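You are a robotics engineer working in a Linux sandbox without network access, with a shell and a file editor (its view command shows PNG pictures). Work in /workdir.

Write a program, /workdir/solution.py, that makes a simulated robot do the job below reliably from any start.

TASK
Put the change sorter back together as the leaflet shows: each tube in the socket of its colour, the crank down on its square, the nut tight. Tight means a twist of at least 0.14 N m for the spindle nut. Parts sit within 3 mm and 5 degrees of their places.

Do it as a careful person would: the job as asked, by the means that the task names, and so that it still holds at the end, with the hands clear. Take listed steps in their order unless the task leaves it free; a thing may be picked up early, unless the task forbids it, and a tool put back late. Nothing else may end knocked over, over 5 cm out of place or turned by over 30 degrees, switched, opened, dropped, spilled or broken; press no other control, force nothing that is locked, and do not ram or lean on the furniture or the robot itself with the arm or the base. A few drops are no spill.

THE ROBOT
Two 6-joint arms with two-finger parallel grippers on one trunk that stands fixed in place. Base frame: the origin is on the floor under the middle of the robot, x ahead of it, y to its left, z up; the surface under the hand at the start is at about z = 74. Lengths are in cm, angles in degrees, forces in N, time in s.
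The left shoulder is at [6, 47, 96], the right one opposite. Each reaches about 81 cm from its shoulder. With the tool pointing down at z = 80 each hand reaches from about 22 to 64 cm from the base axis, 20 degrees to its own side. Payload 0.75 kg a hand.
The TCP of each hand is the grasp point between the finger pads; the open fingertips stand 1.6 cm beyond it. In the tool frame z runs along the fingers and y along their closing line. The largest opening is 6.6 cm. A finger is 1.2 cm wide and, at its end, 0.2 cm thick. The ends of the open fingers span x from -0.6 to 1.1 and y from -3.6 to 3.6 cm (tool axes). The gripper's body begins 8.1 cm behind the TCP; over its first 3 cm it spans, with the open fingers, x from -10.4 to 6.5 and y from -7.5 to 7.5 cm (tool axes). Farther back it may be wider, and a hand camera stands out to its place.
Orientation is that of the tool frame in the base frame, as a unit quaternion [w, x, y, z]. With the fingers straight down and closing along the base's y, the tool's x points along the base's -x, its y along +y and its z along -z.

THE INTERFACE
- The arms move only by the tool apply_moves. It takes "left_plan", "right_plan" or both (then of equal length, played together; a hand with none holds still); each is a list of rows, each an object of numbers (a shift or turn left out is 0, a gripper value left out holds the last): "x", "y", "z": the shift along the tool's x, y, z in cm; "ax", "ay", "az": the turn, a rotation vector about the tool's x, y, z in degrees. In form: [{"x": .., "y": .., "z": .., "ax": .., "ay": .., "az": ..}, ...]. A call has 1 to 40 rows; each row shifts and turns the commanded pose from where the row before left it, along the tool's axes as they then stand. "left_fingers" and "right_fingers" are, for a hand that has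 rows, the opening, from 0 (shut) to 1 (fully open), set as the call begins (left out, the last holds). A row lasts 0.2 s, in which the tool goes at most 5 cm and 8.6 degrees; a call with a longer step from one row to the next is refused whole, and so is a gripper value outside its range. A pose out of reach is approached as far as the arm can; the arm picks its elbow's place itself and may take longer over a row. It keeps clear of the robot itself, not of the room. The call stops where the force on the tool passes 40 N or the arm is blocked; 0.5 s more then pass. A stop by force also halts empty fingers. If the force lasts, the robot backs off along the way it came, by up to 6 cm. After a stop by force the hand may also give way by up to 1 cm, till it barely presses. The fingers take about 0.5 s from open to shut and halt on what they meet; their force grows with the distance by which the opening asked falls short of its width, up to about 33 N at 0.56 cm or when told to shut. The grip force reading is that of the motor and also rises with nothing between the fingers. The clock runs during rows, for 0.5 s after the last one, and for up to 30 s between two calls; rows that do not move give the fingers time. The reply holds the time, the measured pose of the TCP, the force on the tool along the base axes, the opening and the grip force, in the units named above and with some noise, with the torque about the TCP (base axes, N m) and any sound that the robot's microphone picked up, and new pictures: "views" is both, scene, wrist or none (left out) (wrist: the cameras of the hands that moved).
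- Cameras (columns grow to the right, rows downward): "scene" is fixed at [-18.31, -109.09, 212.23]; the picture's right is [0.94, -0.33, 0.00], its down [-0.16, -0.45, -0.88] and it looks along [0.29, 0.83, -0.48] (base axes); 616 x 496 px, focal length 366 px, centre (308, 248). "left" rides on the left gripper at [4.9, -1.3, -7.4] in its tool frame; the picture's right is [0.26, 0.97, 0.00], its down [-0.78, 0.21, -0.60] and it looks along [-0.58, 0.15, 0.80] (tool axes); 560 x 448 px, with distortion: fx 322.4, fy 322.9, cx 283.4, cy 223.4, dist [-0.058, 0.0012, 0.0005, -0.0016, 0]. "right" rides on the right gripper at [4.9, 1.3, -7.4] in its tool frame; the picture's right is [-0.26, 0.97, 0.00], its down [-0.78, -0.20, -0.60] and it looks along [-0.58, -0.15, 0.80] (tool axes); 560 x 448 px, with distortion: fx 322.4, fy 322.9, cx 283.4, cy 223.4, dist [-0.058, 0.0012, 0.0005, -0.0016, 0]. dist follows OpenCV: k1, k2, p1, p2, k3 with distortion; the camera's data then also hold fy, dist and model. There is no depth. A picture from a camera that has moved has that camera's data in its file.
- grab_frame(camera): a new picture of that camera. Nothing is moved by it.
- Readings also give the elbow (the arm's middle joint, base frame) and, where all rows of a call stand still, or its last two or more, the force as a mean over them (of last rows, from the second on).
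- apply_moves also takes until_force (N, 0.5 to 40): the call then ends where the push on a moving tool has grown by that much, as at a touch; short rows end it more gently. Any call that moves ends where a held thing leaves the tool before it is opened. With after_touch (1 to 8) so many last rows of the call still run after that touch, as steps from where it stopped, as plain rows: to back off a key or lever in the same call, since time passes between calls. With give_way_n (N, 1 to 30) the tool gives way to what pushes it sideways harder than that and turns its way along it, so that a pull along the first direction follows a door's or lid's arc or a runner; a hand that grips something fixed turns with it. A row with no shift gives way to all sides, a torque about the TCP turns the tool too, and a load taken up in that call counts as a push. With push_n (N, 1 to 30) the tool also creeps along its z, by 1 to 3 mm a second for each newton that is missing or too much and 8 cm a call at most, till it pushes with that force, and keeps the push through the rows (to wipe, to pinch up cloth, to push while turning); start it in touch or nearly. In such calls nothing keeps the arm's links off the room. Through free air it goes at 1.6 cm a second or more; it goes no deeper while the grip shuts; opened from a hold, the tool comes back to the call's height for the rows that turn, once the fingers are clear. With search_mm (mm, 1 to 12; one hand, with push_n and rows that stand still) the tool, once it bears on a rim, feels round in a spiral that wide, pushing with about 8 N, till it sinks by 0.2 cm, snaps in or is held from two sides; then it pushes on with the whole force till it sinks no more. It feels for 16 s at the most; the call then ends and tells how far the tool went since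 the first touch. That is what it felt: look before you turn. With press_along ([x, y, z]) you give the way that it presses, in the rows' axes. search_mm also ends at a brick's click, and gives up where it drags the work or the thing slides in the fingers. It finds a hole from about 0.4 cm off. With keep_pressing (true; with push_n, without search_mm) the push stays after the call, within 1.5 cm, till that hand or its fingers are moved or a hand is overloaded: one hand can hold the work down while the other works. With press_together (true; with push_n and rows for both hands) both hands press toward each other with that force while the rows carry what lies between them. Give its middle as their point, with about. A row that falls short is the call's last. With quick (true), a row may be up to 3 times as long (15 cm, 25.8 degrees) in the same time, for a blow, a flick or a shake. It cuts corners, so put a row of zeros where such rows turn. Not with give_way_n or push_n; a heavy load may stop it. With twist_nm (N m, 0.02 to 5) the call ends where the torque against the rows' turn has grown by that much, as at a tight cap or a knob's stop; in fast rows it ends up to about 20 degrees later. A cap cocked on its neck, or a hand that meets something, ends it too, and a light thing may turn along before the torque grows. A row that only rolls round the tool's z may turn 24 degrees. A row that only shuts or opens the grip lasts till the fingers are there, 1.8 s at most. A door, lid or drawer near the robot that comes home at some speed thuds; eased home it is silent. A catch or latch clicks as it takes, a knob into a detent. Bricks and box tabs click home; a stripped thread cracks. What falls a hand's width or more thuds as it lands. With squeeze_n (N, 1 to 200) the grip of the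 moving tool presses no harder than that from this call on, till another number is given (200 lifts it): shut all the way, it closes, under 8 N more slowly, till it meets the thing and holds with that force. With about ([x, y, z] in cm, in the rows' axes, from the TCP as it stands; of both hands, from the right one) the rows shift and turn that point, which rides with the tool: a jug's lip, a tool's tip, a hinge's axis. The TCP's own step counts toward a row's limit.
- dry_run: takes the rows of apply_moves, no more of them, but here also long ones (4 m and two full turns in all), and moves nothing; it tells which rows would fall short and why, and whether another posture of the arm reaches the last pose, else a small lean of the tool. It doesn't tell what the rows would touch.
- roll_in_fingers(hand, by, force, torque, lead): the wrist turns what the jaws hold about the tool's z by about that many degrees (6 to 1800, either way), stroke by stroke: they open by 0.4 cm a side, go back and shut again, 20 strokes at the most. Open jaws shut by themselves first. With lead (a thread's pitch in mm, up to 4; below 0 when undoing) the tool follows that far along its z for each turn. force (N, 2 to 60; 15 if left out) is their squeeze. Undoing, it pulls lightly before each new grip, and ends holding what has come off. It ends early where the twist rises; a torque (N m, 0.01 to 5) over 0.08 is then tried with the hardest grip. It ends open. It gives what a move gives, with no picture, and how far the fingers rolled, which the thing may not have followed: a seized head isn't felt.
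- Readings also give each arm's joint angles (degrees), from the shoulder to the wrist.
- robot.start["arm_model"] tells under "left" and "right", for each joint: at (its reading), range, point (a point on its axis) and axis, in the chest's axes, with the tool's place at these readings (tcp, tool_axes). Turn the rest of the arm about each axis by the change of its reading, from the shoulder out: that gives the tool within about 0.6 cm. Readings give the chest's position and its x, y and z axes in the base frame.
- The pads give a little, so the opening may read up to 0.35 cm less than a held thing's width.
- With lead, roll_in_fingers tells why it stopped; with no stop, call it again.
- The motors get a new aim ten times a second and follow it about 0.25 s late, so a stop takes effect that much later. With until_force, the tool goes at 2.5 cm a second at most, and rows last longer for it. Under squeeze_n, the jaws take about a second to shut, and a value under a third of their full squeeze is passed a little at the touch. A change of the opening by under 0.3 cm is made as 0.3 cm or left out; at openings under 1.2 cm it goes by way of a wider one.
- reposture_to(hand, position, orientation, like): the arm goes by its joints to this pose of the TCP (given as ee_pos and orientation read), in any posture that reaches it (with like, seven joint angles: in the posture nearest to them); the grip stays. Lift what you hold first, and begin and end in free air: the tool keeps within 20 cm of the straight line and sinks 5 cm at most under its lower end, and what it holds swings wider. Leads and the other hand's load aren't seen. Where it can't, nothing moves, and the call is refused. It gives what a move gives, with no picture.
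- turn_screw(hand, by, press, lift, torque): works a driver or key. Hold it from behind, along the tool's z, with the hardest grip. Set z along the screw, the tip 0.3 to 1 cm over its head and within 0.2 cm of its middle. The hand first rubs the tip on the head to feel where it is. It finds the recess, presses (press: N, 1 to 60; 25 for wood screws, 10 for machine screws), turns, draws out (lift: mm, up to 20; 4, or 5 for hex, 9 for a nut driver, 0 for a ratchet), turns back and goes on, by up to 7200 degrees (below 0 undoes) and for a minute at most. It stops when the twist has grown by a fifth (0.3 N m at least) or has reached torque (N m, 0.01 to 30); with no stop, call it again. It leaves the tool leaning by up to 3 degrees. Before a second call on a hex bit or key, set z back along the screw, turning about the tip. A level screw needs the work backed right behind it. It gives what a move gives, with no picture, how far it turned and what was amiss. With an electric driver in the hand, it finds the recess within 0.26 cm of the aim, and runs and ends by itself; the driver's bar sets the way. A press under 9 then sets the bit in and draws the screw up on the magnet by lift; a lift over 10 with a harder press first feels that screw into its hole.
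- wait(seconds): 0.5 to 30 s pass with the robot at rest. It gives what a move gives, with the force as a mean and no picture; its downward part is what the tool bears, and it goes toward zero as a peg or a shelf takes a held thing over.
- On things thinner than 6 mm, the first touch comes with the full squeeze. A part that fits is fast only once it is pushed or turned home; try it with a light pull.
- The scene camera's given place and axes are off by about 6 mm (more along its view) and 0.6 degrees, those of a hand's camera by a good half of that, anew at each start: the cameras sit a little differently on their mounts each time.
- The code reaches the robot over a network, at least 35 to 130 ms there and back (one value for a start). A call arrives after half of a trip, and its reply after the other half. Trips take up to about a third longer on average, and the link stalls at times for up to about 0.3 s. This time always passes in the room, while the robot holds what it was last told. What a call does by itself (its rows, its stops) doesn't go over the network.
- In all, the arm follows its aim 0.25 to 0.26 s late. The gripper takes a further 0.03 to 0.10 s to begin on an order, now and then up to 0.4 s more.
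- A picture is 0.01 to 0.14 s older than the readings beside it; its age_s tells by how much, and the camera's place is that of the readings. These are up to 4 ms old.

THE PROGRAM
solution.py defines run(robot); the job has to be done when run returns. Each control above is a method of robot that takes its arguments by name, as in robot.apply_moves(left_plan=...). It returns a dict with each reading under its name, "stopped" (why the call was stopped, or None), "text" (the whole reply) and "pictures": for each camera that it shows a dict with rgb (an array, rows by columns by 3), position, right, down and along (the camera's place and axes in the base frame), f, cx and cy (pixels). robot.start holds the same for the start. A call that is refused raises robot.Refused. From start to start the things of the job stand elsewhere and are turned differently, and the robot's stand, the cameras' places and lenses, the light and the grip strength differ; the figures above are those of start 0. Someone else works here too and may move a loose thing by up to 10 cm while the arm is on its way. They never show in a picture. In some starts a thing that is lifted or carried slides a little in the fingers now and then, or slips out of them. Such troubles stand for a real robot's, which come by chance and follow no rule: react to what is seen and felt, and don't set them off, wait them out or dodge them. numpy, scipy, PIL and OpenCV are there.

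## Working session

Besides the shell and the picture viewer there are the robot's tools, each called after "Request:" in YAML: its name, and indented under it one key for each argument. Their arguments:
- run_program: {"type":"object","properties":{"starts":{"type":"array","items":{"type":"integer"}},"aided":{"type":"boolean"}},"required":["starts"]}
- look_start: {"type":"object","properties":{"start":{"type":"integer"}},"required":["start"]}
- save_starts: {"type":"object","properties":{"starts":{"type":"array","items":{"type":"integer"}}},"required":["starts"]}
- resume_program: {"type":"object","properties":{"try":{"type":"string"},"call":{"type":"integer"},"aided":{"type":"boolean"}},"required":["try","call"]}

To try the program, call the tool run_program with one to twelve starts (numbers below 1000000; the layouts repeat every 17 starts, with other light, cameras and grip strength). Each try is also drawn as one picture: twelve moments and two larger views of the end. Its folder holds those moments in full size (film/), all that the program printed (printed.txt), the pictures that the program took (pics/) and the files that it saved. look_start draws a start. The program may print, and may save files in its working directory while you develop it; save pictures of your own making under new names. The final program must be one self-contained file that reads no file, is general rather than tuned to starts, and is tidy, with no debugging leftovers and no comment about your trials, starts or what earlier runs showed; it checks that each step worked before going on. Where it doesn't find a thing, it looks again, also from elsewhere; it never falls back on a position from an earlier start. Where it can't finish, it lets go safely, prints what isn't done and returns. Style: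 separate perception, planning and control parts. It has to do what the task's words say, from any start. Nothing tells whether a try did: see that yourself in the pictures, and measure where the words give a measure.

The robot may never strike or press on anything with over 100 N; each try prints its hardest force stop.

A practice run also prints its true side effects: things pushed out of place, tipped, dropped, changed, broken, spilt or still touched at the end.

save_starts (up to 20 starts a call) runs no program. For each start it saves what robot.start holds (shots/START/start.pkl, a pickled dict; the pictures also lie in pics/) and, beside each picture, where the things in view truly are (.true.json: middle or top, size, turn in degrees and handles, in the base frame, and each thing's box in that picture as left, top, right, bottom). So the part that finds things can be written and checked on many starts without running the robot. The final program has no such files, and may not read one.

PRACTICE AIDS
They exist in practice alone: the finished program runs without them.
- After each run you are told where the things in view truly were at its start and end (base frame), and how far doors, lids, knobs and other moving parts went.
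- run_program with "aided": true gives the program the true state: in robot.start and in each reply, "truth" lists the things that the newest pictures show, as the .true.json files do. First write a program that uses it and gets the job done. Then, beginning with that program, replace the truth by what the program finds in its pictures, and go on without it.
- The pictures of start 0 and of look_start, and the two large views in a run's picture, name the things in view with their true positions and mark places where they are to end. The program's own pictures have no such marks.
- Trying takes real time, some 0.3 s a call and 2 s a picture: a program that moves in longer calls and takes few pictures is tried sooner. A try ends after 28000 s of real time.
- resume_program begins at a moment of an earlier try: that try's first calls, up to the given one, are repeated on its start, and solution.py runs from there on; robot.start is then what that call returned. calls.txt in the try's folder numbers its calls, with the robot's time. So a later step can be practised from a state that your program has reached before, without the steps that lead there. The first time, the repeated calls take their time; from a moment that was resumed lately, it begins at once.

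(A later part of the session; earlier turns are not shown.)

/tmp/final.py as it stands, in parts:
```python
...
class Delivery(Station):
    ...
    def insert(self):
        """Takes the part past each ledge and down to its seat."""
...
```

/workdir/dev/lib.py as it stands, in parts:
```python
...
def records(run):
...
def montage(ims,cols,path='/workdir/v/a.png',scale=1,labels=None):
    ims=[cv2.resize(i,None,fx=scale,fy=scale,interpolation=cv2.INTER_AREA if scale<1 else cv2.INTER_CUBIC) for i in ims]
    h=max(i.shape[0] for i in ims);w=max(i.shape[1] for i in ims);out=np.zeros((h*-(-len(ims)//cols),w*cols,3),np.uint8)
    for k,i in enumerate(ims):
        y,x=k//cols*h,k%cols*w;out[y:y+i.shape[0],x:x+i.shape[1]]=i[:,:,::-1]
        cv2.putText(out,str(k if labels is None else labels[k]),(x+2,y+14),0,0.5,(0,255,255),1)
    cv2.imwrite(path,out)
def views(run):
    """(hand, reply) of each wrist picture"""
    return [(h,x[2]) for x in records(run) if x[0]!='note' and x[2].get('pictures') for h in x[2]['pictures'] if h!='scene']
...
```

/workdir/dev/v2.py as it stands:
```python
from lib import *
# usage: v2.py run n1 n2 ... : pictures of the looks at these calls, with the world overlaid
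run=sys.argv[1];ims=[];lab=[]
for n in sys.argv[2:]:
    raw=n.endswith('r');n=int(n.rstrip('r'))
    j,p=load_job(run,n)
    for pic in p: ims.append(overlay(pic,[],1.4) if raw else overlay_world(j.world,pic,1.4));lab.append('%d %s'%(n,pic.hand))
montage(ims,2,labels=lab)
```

View /workdir/v/a.png

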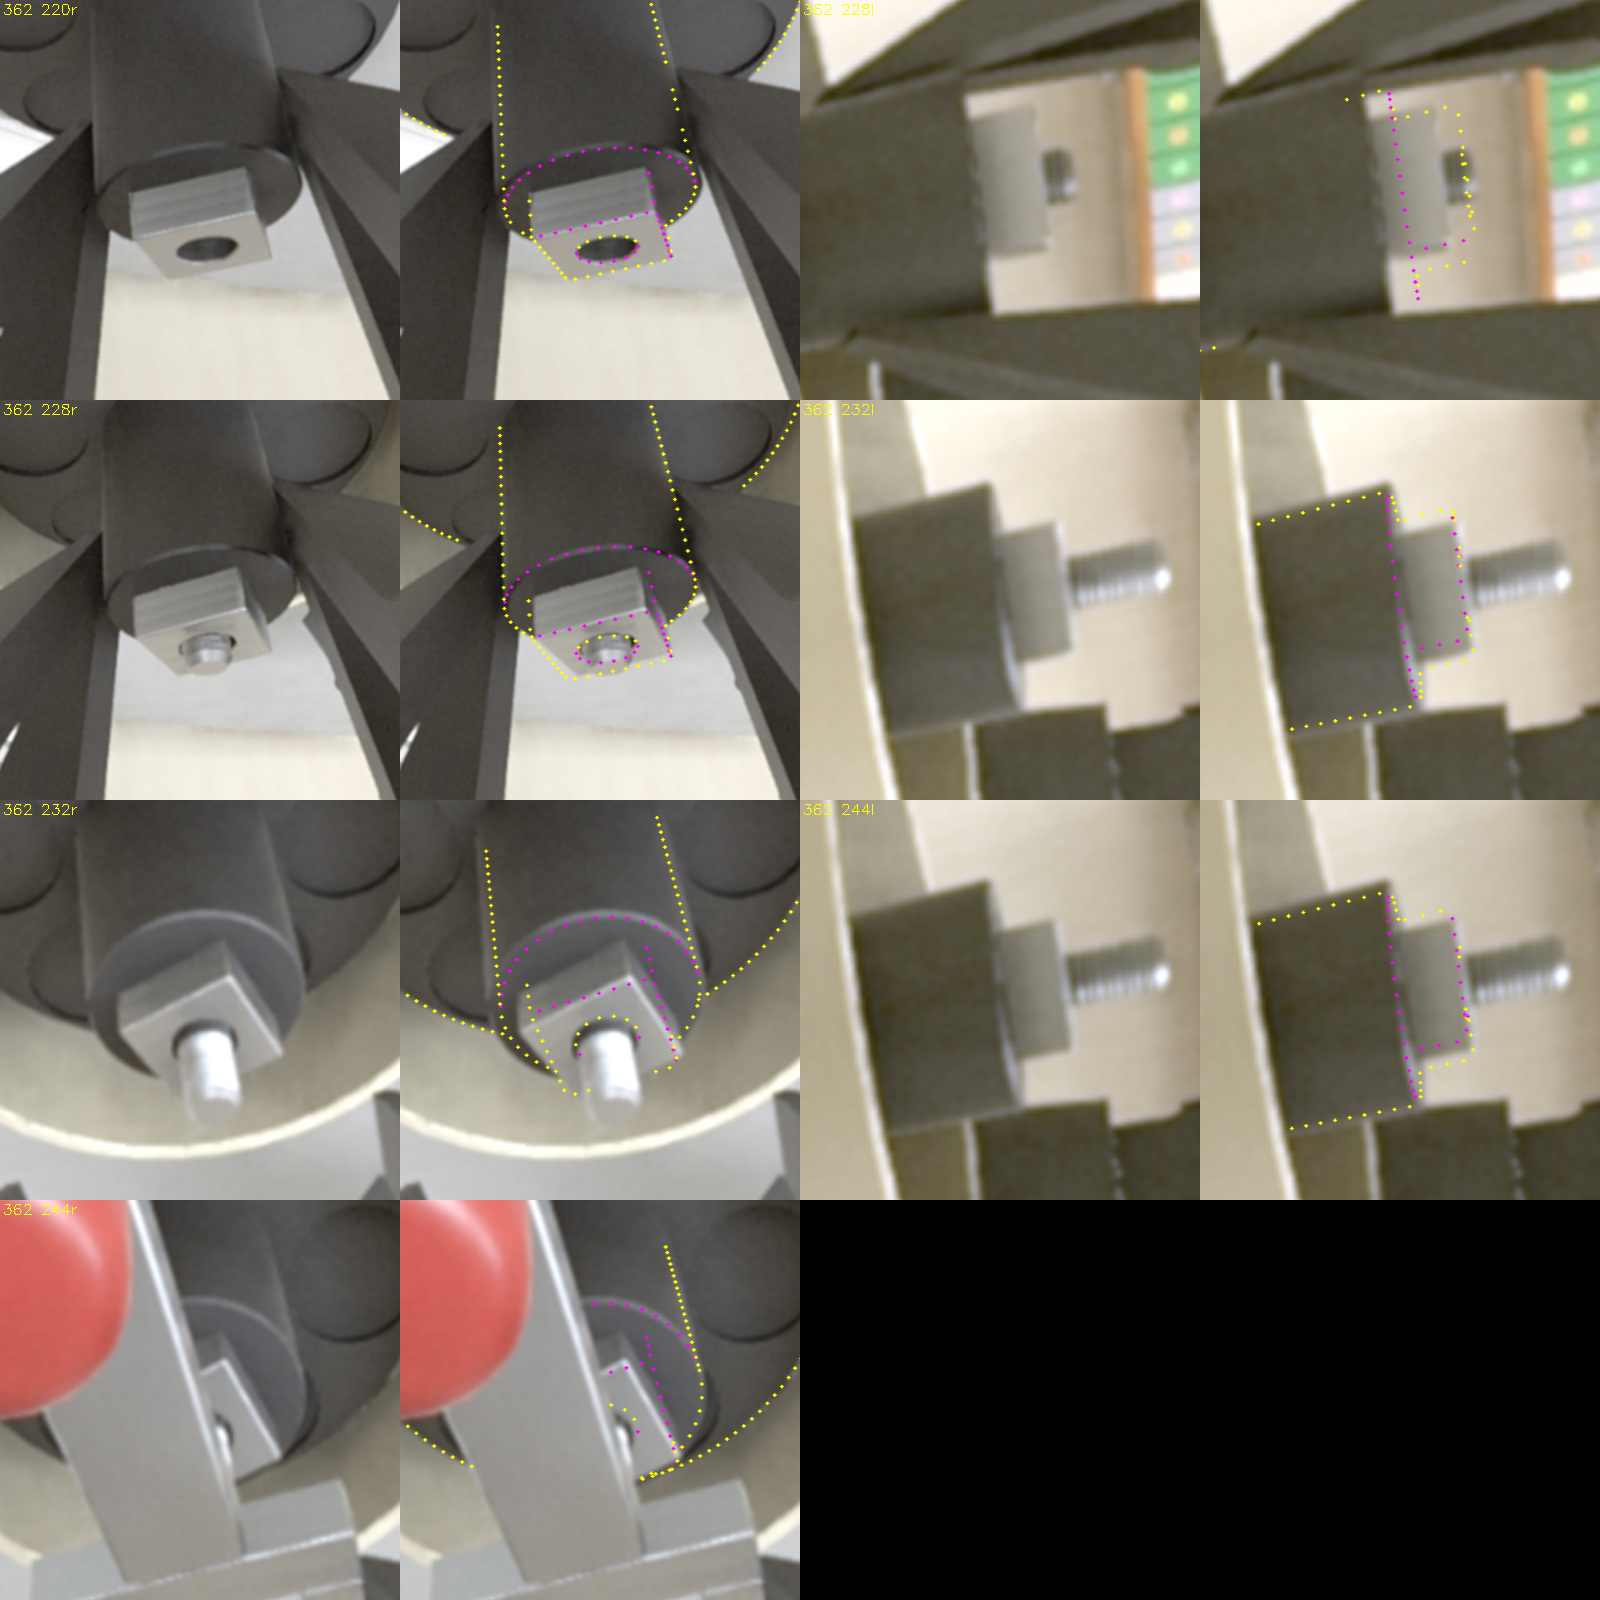

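```bash
cd /workdir; cat runs/045_start356/log.txt | cut -c1-200 | head -40; echo; cat runs/045_start363/log.txt | cut -c1-200 | grep -v "aimed\|landed\|lower\|CHECKPOINT hover" | head -120; ls runs/045_start356/ runs/045_start356/film
```

```text
  0    0 drops {}
 17   48 CHECKPOINT surveyed
 17   48 facing [52.05  4.61] 172.70 28.53
 17   48 pick quarter tube left 1.07 lean 10 tip 0 base
 24   70 grip quarter tube 2.76 2.91 [-0.03 -0.00 -0.01 | -0.0 -0.0 -0.0]
 26   72 station quarter tube base left 0.78 0.00
 31   89 CHECKPOINT hover quarter tube
 33   92 aimed quarter tube [0.09 -0.08 1.51 | -3.6 -4.7 -0.0]
 35   95 landed quarter tube 0 [-0.05 0.05 0.63 | 0.0 -0.5 0.0] -0.40 True
 36   97 home quarter tube [-0.06 0.03 0.01 | -0.0 0.0 -0.2]
 39  101 released quarter tube True [-0.03 0.04 0.04 | -0.1 -0.1 -0.0] True
 39  101 CHECKPOINT done quarter tube
 39  101 pick dime tube left 3.86 lean 35 tip 0 base
 46  114 grip dime tube 2.14 2.27 [-0.13 -0.00 0.01 | -0.0 -0.2 0.0]
 48  117 station dime tube base left 1.67 0.00
 53  134 trouble the left arm was stopped (stopped in row 6 (left hand): the held thing left the tool; the commanded pose is now the measured one)
 54  135 lose dime tube
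 64  161 found dime tube table [58.26  9.21  4.71] z [ 0.04 -0.98 -0.21] yaw 0.62 2.57
 66  176 trouble there is no grasp for it
 70  184 trouble there is no grasp for it
 74  193 trouble there is no grasp for it
 78  202 trouble there is no grasp for it
 82  212 trouble there is no grasp for it
 86  221 trouble there is no grasp for it
 90  230 trouble there is no grasp for it
 94  240 trouble there is no grasp for it
 98  248 trouble there is no grasp for it
102  258 trouble there is no grasp for it
106  266 trouble there is no grasp for it
110  275 trouble there is no grasp for it
114  283 trouble there is no grasp for it
116  285 DEFEAT dime tube the dime tube could not be fitted
120  294 UNDONE ['dime tube', 'nickel tube', 'penny tube', 'shield', 'rail', 'bowl', 'disc', 'crank', 'nut']

  0    0 drops {}
 17   45 CHECKPOINT surveyed
 17   45 facing [57.2  -0.28] -90.02 110.37
 17   45 pick quarter tube right 4.46 lean 30 tip 0 base
 25   70 grip quarter tube 2.77 2.91 [-0.10 0.00 0.01 | -0.0 -0.1 -0.0]
 27   72 station quarter tube base right 3.18 0.00
 30   85 trouble the base is not where it was
 32   87 lose base
 35  102 station quarter tube base right 4.27 0.00
 45  129 home quarter tube [-0.00 -0.00 0.02 | -0.1 -0.1 -0.2]
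 48  134 released quarter tube True [0.04 -0.01 0.02 | 0.0 0.2 0.0] True
 48  134 CHECKPOINT done quarter tube
 48  134 pick dime tube right 7.24 lean 55 tip 0 base
 55  149 grip dime tube 2.12 2.27 [-0.11 0.00 0.07 | -0.0 -0.3 0.0]
 57  152 station dime tube base right 3.22 0.00
 67  183 home dime tube [-0.10 -0.00 0.04 | 0.3 0.3 -0.3]
 70  188 released dime tube True [-0.03 0.01 0.03 | -0.0 -0.2 0.0] True
 70  188 CHECKPOINT done dime tube
 70  188 pick nickel tube left 10.61 lean 55 tip 0 base
 78  217 grip nickel tube 2.45 2.60 [0.14 0.00 0.07 | 0.0 -0.2 0.0]
 80  220 station nickel tube base left 2.56 0.00
 91  256 home nickel tube [0.03 0.01 0.01 | 0.2 -0.1 0.0]
 94  260 released nickel tube True [-0.02 -0.00 0.02 | -0.1 -0.2 0.0] True
 94  260 CHECKPOINT done nickel tube
 94  260 pick penny tube left 7.80 lean 45 tip 0 base
101  280 grip penny tube 2.23 2.38 [-0.05 -0.00 -0.03 | 0.0 0.1 0.0]
103  283 station penny tube base left 4.89 0.00
112  306 home penny tube [-0.12 0.04 0.03 | -0.1 0.1 0.1]
115  311 released penny tube True [0.00 -0.02 0.02 | 0.1 -0.2 -0.0] True
115  311 CHECKPOINT done penny tube
115  311 pick shield left 11.81 lean 10 tip 6 base
123  333 grip shield 0.31 0.40 [-0.01 -0.00 -0.03 | 0.0 0.1 -0.0]
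127  342 pick shield right 0 lean 50 tip 0 base
134  359 grip shield 0.31 0.40 [0.08 -0.00 0.02 | -0.0 0.3 -0.0]
137  364 station shield base right 3.70 0.00
151  395 home shield [0.02 -0.04 0.47 | 0.0 -0.3 -0.1]
154  400 released shield True [0.14 1.08 -0.45 | 7.6 -3.9 -0.6] False
156  408 released shield True [-0.01 0.00 -0.07 | 0.1 -0.2 0.7] True
156  408 CHECKPOINT done shield
156  408 pick rail left 4.74 lean 10 tip 0 table
163  427 grip rail 0.32 0.36 [0.05 0.00 -0.04 | 0.0 0.0 -0.0]
165  430 station rail table left 0.46 0.00
170  439 home rail [0.03 -0.03 -0.06 | -0.0 -0.1 0.1]
173  443 released rail True [-0.02 -0.05 0.00 | 0.0 0.0 -0.1] True
173  443 pick rail right 4.74 lean 40 tip 0 base
182  465 grip rail 0.32 0.36 [0.05 0.00 0.03 | -0.0 0.2 -0.0]
184  468 station rail base right 1.86 0.00
194  492 home rail [-0.01 -0.06 0.07 | -0.2 -0.0 0.0]
197  497 released rail True [-0.01 0.00 0.10 | 1.4 0.0 -0.1] True
197  497 CHECKPOINT done rail
197  497 pick bowl right 0.81 lean 0 tip 0 table
205  525 grip bowl 0.17 0.34 [-0.11 -0.00 -0.07 | 0.0 -0.2 -0.0]
207  528 station bowl table right 0.38 0.00
212  536 home bowl [0.09 -0.05 -0.02 | -0.1 -0.2 -0.0]
215  541 released bowl True [0.03 -0.13 -0.00 | 0.0 0.0 -0.1] True
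215  541 pick bowl right 0.64 lean 0 tip 0 table
222  567 grip bowl 0.29 0.34 [-0.04 -0.00 -0.11 | 0.0 0.0 -0.0]
224  569 station bowl table right 0.44 0.00
229  577 home bowl [-0.09 0.14 0.01 | 0.1 -0.0 -0.0]
232  582 released bowl True [-0.13 0.09 -0.00 | 0.0 0.0 0.6] True
232  582 pick bowl right 0.98 lean 10 tip 0 table
239  609 grip bowl 0.29 0.34 [-0.01 -0.00 -0.01 | -0.0 -0.2 0.0]
241  612 station bowl table right 0.64 0.00
246  621 home bowl [-0.01 -0.10 -0.03 | -0.0 -0.1 -0.0]
249  626 released bowl True [0.04 -0.18 -0.00 | -0.0 0.0 0.1] True
249  626 pick bowl right 0.85 lean 0 tip 0 table
256  651 grip bowl 0.29 0.34 [-0.04 0.00 -0.02 | -0.0 -0.1 -0.0]
258  654 trouble the right arm was stopped (stopped in row 6 (right hand): the held thing left the tool; the commanded pose is now the measured one)
260  656 lose bowl
267  679 found bowl table [ 56.16 -20.03  -0.06] z [-0. -0.  1.] yaw -57.18 2.02
267  679 pick bowl right 0.70 lean 0 tip 0 table
274  723 grip bowl 0.17 0.34 [0.05 0.00 -0.08 | -0.0 -0.1 -0.0]
276  726 station bowl table right 0.31 0.00
281  735 home bowl [-0.13 0.10 0.11 | 0.1 0.1 0.3]
284  740 released bowl True [-0.20 0.02 -0.00 | -0.0 0.0 0.4] True
284  740 pick bowl right 2.93 lean 0 tip 0 table
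291  771 grip bowl 0.29 0.34 [0.02 -0.00 -0.04 | -0.0 -0.0 0.0]
293  774 station bowl table right 1.30 0.00
298  784 home bowl [0.07 -0.07 -0.07 | -0.1 0.0 0.1]
301  789 released bowl True [-0.09 -1.27 -2.17 | -20.0 -0.3 1.7] True
301  789 pick bowl left 0.51 lean 0 tip 0 table
309  829 grip bowl 0.19 0.34 [0.18 0.00 -0.04 | 0.0 0.1 0.0]
311  832 station bowl table left 0.32 0.00
316  842 home bowl [-0.02 0.22 0.03 | 0.3 0.0 0.1]
319  847 released bowl True [-0.07 0.20 -0.00 | 0.0 0.0 0.3] True
319  847 pick bowl left 0.48 lean 0 tip 0 table
326  876 grip bowl 0.15 0.34 [-0.04 0.00 -0.08 | -0.0 -0.0 0.0]
328  879 station bowl table left 0.32 0.00
333  888 home bowl [0.00 -0.09 -0.02 | 0.0 0.2 0.2]
336  893 released bowl True [-0.03 -0.01 -0.00 | -0.0 0.0 -0.3] True
336  893 pick bowl left 0.49 lean 0 tip 0 table
343  923 grip bowl 0.15 0.34 [-0.17 0.00 -0.04 | -0.0 -0.2 -0.0]
345  926 station bowl table left 0.33 0.00
350  937 home bowl [0.03 -0.00 0.02 | -0.1 -0.1 0.2]
353  942 released bowl True [-0.02 -0.01 -0.00 | -0.0 0.0 -0.1] True
353  942 pick bowl left 0.48 lean 0 tip 0 table
360  974 grip bowl 0.29 0.34 [-0.02 0.00 0.01 | -0.0 -0.0 0.0]
362  977 station bowl table left 0.32 0.00
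367  987 home bowl [0.01 0.02 -0.03 | -0.1 -0.1 0.0]
370  992 released bowl True [-0.06 -0.01 0.00 | 0.0 -0.0 0.4] True
370  992 pick bowl left 0.48 lean 0 tip 0 table
377 1021 grip bowl 0.29 0.34 [0.02 0.00 0.07 | 0.0 0.0 -0.0]
379 1024 station bowl table left 0.31 0.00
384 1033 home bowl [-0.20 0.10 0.00 | 0.1 0.1 0.2]
387 1038 released bowl True [-0.22 0.06 -0.00 | 0.0 0.0 -1.0] True
387 1038 pick bowl left 0.49 lean 0 tip 0 table
394 1068 grip bowl 0.19 0.34 [0.03 0.00 -0.09 | -0.0 -0.1 0.0]
396 1071 station bowl table left 0.31 0.00
401 1080 home bowl [0.02 -0.18 0.46 | -0.6 -0.3 0.1]
404 1084 released bowl True [0.07 -0.18 -0.00 | 0.0 -0.0 -0.8] True
404 1084 pick bowl left 0.48 lean 0 tip 0 table
411 1118 grip bowl 0.15 0.34 [0.12 0.00 -0.07 | -0.0 0.1 0.0]
413 1121 station bowl table left 0.32 0.00
418 1132 home bowl [-0.11 0.04 0.00 | 0.1 0.2 -0.2]
421 1136 released bowl True [0.02 0.10 -0.00 | 0.0 -0.0 -0.3] True
421 1136 pick bowl left 0.49 lean 0 tip 0 table
428 1167 grip bowl 0.22 0.34 [-0.02 -0.00 -0.14 | 0.0 -0.1 0.0]
430 1169 station bowl table left 0.32 0.00
435 1178 home bowl [0.11 -0.17 -0.07 | -0.2 0.0 0.1]
438 1182 released bowl True [0.15 -0.10 -0.00 | 0.0 0.0 -0.2] True
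runs/045_start356/:
calls.txt
cp_17.pkl
cp_31.pkl
cp_39.pkl
film
film.png
log.txt
looks.txt
pics
printed.txt
rec.pkl
solution.py

runs/045_start356/film:
00_0s.png
01_24s.png
02_36s.png
03_62s.png
04_84s.png
05_106s.png
06_122s.png
07_150s.png
08_184s.png
09_223s.png
10_257s.png
11_295s.png
```

```bash
cd /workdir; python3 dev/v2.py 045_start356 62 64 66 70
```

```text
(no output)
```

View /workdir/v/a.png

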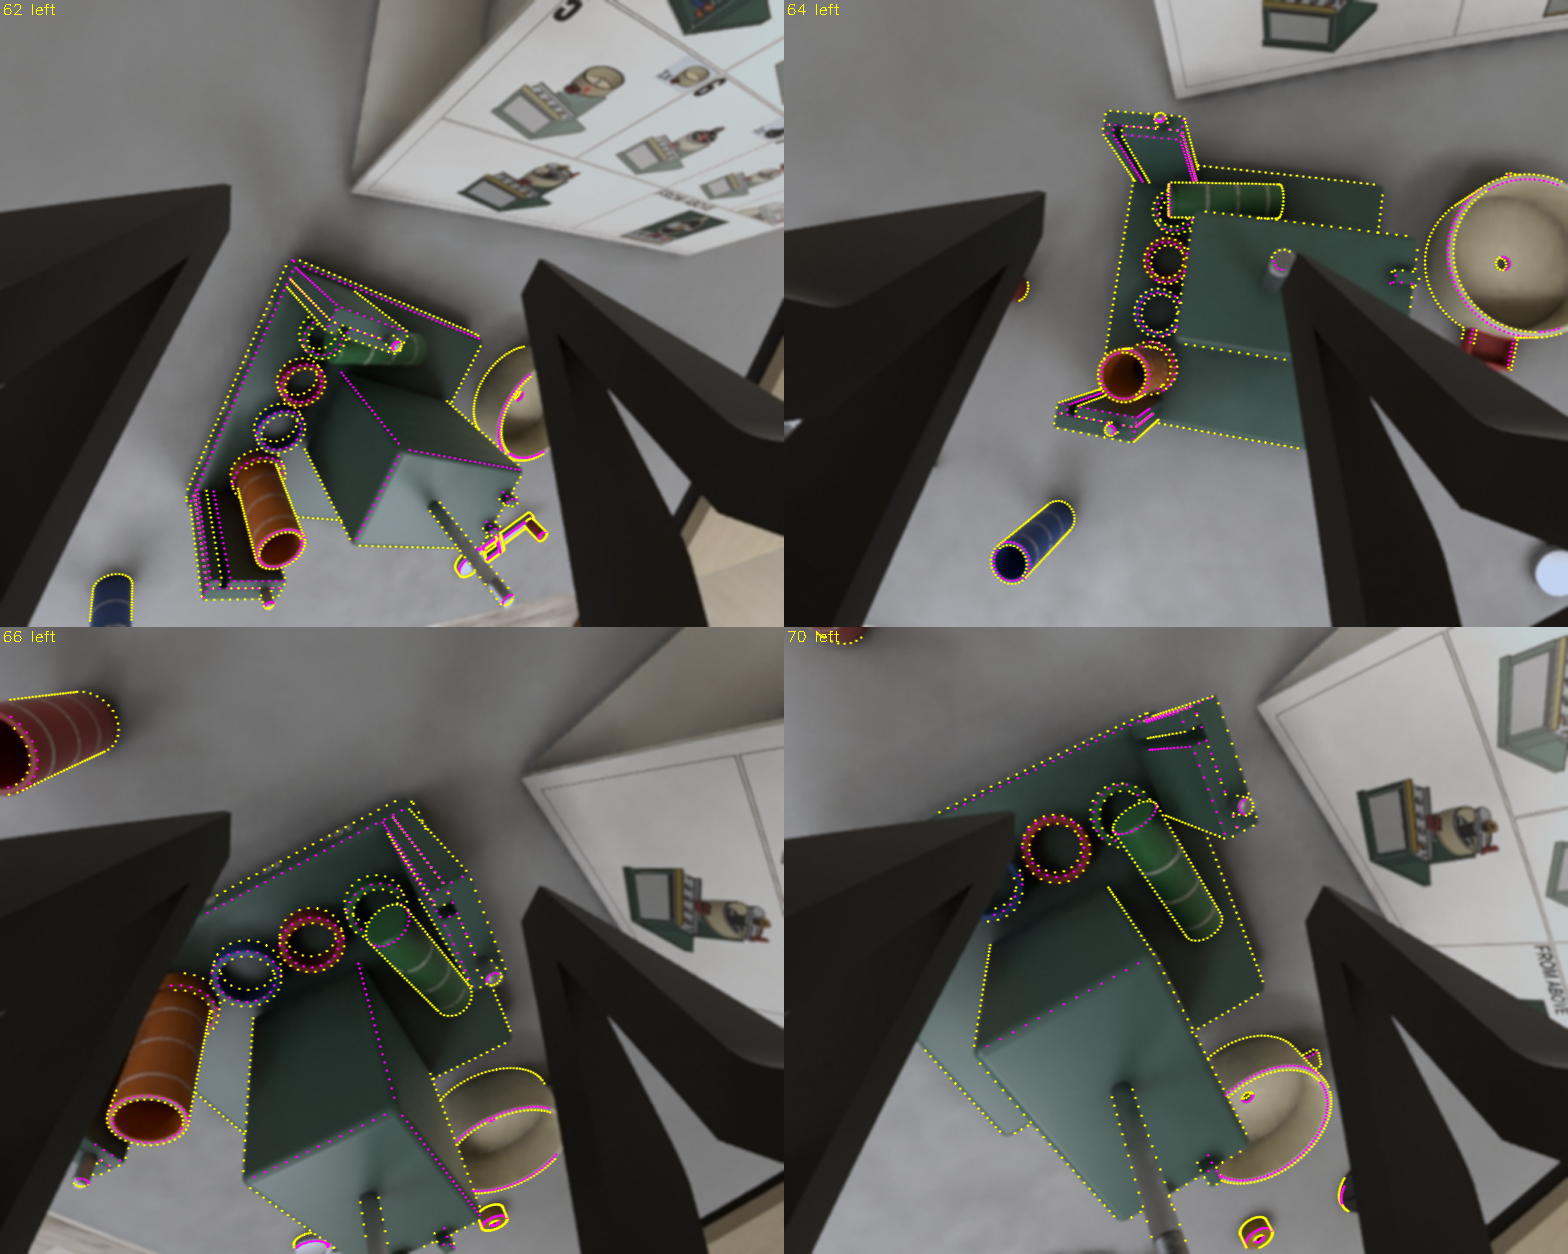

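```bash
cd /workdir; for d in runs/03[1-9]_* runs/04[0-9]_*; do [ -f $d/log.txt ] || continue; s=${d##*start}; if [ $s -ge 100 ] && [ $s -lt 300 ]; then continue; fi; if grep -q "left the tool\| lose " $d/log.txt; then echo "== $d"; grep "left the tool\| lose \| found \|UNDONE" $d/log.txt | sed 's/the commanded pose is now the measured one//; s/trouble the//' | cut -c1-150 | head -8; fi; done; ls -d runs/03[1-9]_* runs/04[0-9]_* | wc -l
```

```text
== runs/031_start51
403  942 stroke cut short the left arm was stopped (stopped in row 5 (left hand): the held thing left the tool; )
415  974 UNDONE ['disc', 'crank']
== runs/031_start55
343  767 stroke cut short the right arm was stopped (stopped in row 6 (right hand): the held thing left the tool; )
353  791 stroke cut short the right arm was stopped (stopped in row 5 (right hand): the held thing left the tool; )
359  801 stroke cut short the right arm was stopped (stopped in row 6 (right hand): the held thing left the tool; )
390  871 UNDONE ['shield', 'rail', 'nut']
== runs/031_start57
341  776 stroke cut short the right arm was stopped (stopped in row 14 (right hand): the held thing left the tool; )
347  789  right arm was stopped (stopped in row 3 (right hand): the held thing left the tool; )
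427  968 stroke cut short the right arm was stopped (stopped in row 12 (right hand): the held thing left the tool; )
549 1256 UNDONE []
== runs/031_start60
 10   25 lose dime tube
403  993 stroke cut short the left arm was stopped (stopped in row 3 (left hand): the held thing left the tool; )
426 1034 stroke cut short the left arm was stopped (stopped in row 4 (left hand): the held thing left the tool; )
438 1065 UNDONE []
== runs/031_start62
258  545  right arm was stopped (stopped in row 9 (right hand): the held thing left the tool; )
260  546 lose crank
322  718 UNDONE ['shield', 'crank', 'nut']
== runs/031_start63
155  350 lose base
    try: note('UNDONE',j.run())
== runs/031_start64
 40   91 lose base
174  409 lose bowl
290  676 lose base
    try: note('UNDONE',j.run())
== runs/032_start48
268  564  right arm was stopped (stopped in row 5 (right hand): the held thing left the tool; )
270  566 lose nut
555 1334 UNDONE []
== runs/035_start54
166  387 lose bowl
521 1317 UNDONE []
== runs/035_start56
117  278  left arm was stopped (stopped in row 6 (left hand): the held thing left the tool; )
118  278 lose shield
195  502 UNDONE ['shield', 'rail', 'bowl', 'disc', 'crank', 'nut']
== runs/035_start61
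124  297  left arm was stopped (stopped in row 6 (left hand): the held thing left the tool; )
125  298 lose shield
202  512 UNDONE ['shield', 'rail', 'bowl', 'disc', 'crank', 'nut']
== runs/035_start68
 31   82  left arm was stopped (stopped in row 9 (left hand): the held thing left the tool; )
 32   83 lose quarter tube
111  308 UNDONE ['quarter tube', 'dime tube', 'nickel tube', 'penny tube', 'shield', 'rail', 'bowl', 'disc', 'crank', 'nut']
== runs/035_start70
164  355  right arm was stopped (stopped in row 7 (right hand): the held thing left the tool; )
166  356 lose bowl
262  588 lose nut
442 1085 trouble in seat the right arm was stopped (stopped in row 9 (right hand): the held thing left the tool; )
487 1212 trouble in seat the right arm was stopped (stopped in row 8 (right hand): the held thing left the tool; )
586 1411 UNDONE ['rail', 'crank']
== runs/035_start74
626 1383  left arm was stopped (stopped in row 3 (left hand): the held thing left the tool; )
720 1565 UNDONE []
== runs/035_start81
137  334  left arm was stopped (stopped in row 6 (left hand): the held thing left the tool; )
138  335 lose shield
215  555 UNDONE ['shield', 'rail', 'bowl', 'disc', 'crank', 'nut']
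== runs/037_start311
 35   89 lose base
521 1289 UNDONE []
== runs/037_start312
157  374 lose base
566 1377 UNDONE []
== runs/037_start313
 10   25 lose base
 10   25 lose stand
 26   74 lose quarter tube
 38  124 lose stand
 78  308 lose rail
 94  384 lose base
108  473 lose base
114  486 UNDONE ['quarter tube', 'dime tube', 'nickel tube', 'penny tube', 'shield', 'rail', 'bowl', 'disc', 'crank', 'nut']
== runs/037_start315
235  530 lose disc
240  550 found disc table [ 43.41 -47.18   0.02] z [-0. -0.  1.] yaw 32.75 1.17
470 1195 UNDONE []
== runs/037_start317
140  310 lose rail
150  362 found rail table [56.45 23.28 -0.22] z [-0.03  0.01  1.  ] yaw -93.76 1.95
522 1293 UNDONE []
== runs/037_start318
252  577 lose disc
340 1085 UNDONE ['disc', 'crank', 'nut']
== runs/037_start319
140  362  left arm was stopped (stopped in row 6 (left hand): the held thing left the tool; )
141  363 lose shield
149  387 found shield stand [57.06 30.69  0.36] z [-0.05  0.01  1.  ] yaw 78.28 1.37
309  786  right arm was stopped (stopped in row 6 (right hand): the held thing left the tool; )
311  788 lose nut
318  810 found nut table [ 41.05 -12.94   0.09] z [0.05 0.01 1.  ] yaw 62.17 1.47
507 1390 UNDONE []
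== runs/037_start320
150  332  left arm was stopped (stopped in row 5 (left hand): the held thing left the tool; )
151  333 lose rail
159  359 found rail table [45.32 25.31 -0.01] z [0.01 0.   1.  ] yaw -70.22 1.35
499 1194 UNDONE []
== runs/038_start325
456 1039 lose base
505 1159 UNDONE []
== runs/038_start327
191  433 lose crank
196  451 found crank table [ 31.35 -25.16  -0.05] z [ 0. -0.  1.] yaw -116.80 1.35
429 1098 UNDONE []
== runs/038_start331
143  309  right arm was stopped (stopped in row 6 (right hand): the held thing left the tool; )
145  310 lose rail
152  332 found rail table [37.22  0.95  0.02] z [0.01 0.   1.  ] yaw -67.16 1.50
594 1352 UNDONE []
== runs/038_start332
243  559 lose crank
250  586 found crank table [ 33.58 -30.28   0.01] z [ 0. -0.  1.] yaw -90.74 1.90
283  692  right arm was stopped (stopped in row 7 (right hand): the held thing left the tool; )
285  694 lose nut
292  717 found nut table [ 46.04 -34.18  -0.15] z [ 0.   -0.02  1.  ] yaw -98.74 1.55
458 1104 trouble in seat the right arm was stopped (stopped in row 7 (right hand): the held thing left the tool; )
857 1898 UNDONE ['nut']
== runs/038_start337
303  682 trouble in seat the right arm was stopped (stopped in row 5 (right hand): the held thing left the tool; )
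525 1233 UNDONE []
== runs/041_start340
157  354  left arm was stopped (stopped in row 36 (left hand): the held thing left the tool; )
158  355 lose rail
166  377 found rail table [44.1  14.31  9.86] z [0.05 0.02 1.  ] yaw 106.85 1.40
427 1012 UNDONE []
== runs/041_start341
176  445  left arm was stopped (stopped in row 5 (left hand): the held thing left the tool; )
177  446 lose shield
185  467 found shield table [71.15 20.57  2.62] z [ 0.9   0.25 -0.34] yaw 105.68 1.37
189  487 UNDONE ['shield', 'rail', 'bowl', 'disc', 'crank', 'nut']
== runs/041_start343
151  337 lose bowl
156  352 found bowl table [ 55.11 -13.8   -0.13] z [-0.01 -0.    1.  ] yaw -143.32 1.73
561 1338 UNDONE []
== runs/041_start347
 61  149 lose bowl
 68  188 found bowl table [ 50.12 -22.67   0.01] z [-0.  0.  1.] yaw 121.16 2.12
454 1177 UNDONE []
== runs/041_start350
 85  200 lose rail
 92  224 found rail table [44.36 22.48 -0.01] z [-0.02  0.01  1.  ] yaw 83.84 2.06
509 1218 UNDONE []
== runs/041_start351
185  392 lose bowl
190  409 found bowl table [ 61.77 -25.8   -0.11] z [-0.01 -0.01  1.  ] yaw -8.15 2.02
551 1269 UNDONE []
== runs/042_start459
 44  105 lose base
249  568 UNDONE ['bowl', 'disc', 'crank', 'nut']
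== runs/045_start354
266  576  right arm was stopped (stopped in row 7 (right hand): the held thing left the tool; )
268  578 lose nut
275  599 found nut table [38.26 -5.76 -0.06] z [ 0.04 -0.02  1.  ] yaw -100.71 1.59
501 1228 UNDONE []
== runs/045_start356
 53  134  left arm was stopped (stopped in row 6 (left hand): the held thing left the tool; )
 54  135 lose dime tube
 64  161 found dime tube table [58.26  9.21  4.71] z [ 0.04 -0.98 -0.21] yaw 0.62 2.57
120  294 UNDONE ['dime tube', 'nickel tube', 'penny tube', 'shield', 'rail', 'bowl', 'disc', 'crank', 'nut']
== runs/045_start358
272  713 lose bowl
279  758 found bowl table [ 59.03 -29.04  -0.05] z [-0.  0.  1.] yaw -165.43 2.49
619 1623 UNDONE []
== runs/045_start361
192  435 lose disc
197  452 found disc table [ 45.38 -35.65  -0.05] z [-0. -0.  1.] yaw 107.54 1.16
455 1114 UNDONE []
== runs/045_start362
463  927  right arm was stopped (stopped in row 6 (right hand): the held thing left the tool; )
465  928 lose crank
474  978 found crank table [ 57.41 -10.36   2.67] z [-0.41 -0.11 -0.9 ] yaw -168.92 1.51
486 1022 UNDONE ['crank', 'nut']
== runs/045_start363
 32   87 lose base
258  654  right arm was stopped (stopped in row 6 (right hand): the held thing left the tool; )
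260  656 lose bowl
267  679 found bowl table [ 56.16 -20.03  -0.06] z [-0. -0.  1.] yaw -57.18 2.02
442 1190 UNDONE ['bowl', 'disc', 'crank', 'nut']
86
```

```bash
cd /workdir
python3 - <<'E'
import sys;sys.path.insert(0,'dev')
from lib import *
ims=[];lab=[]
for r,ns in (('035_start56',(122,128)),('035_start61',(129,135)),('035_start81',(142,148))):
    try:
        V=views(r)
    except Exception as e:
        print(r,e);continue
    R=records(r);k=0
    for x in R:
        if x[0]=='note':continue
        k+=1
        if x[2].get('pictures') and ns[0]-3<=k<=ns[1]+2:
            for h,v in x[2]['pictures'].items():
                if h!='scene': ims.append(v['rgb']);lab.append('%s %d'%(r[-2:],k))
print(len(ims))
if ims: montage(ims[:20],5,scale=.6,labels=lab)
E
ls runs/035_start56 runs/035_start56/pics | head -30
```

```text
035_start81 [Errno 2] No such file or directory: '/workdir/runs/035_start81/rec.pkl'
6
runs/035_start56:
calls.txt
cp_107.pkl
cp_17.pkl
cp_32.pkl
cp_40.pkl
cp_54.pkl
cp_61.pkl
cp_76.pkl
cp_83.pkl
cp_99.pkl
film.png
final_state.pkl
log.txt
looks.txt
printed.txt
rec.pkl
solution.pyls: cannot access 'runs/035_start56/pics': No such file or directory
```

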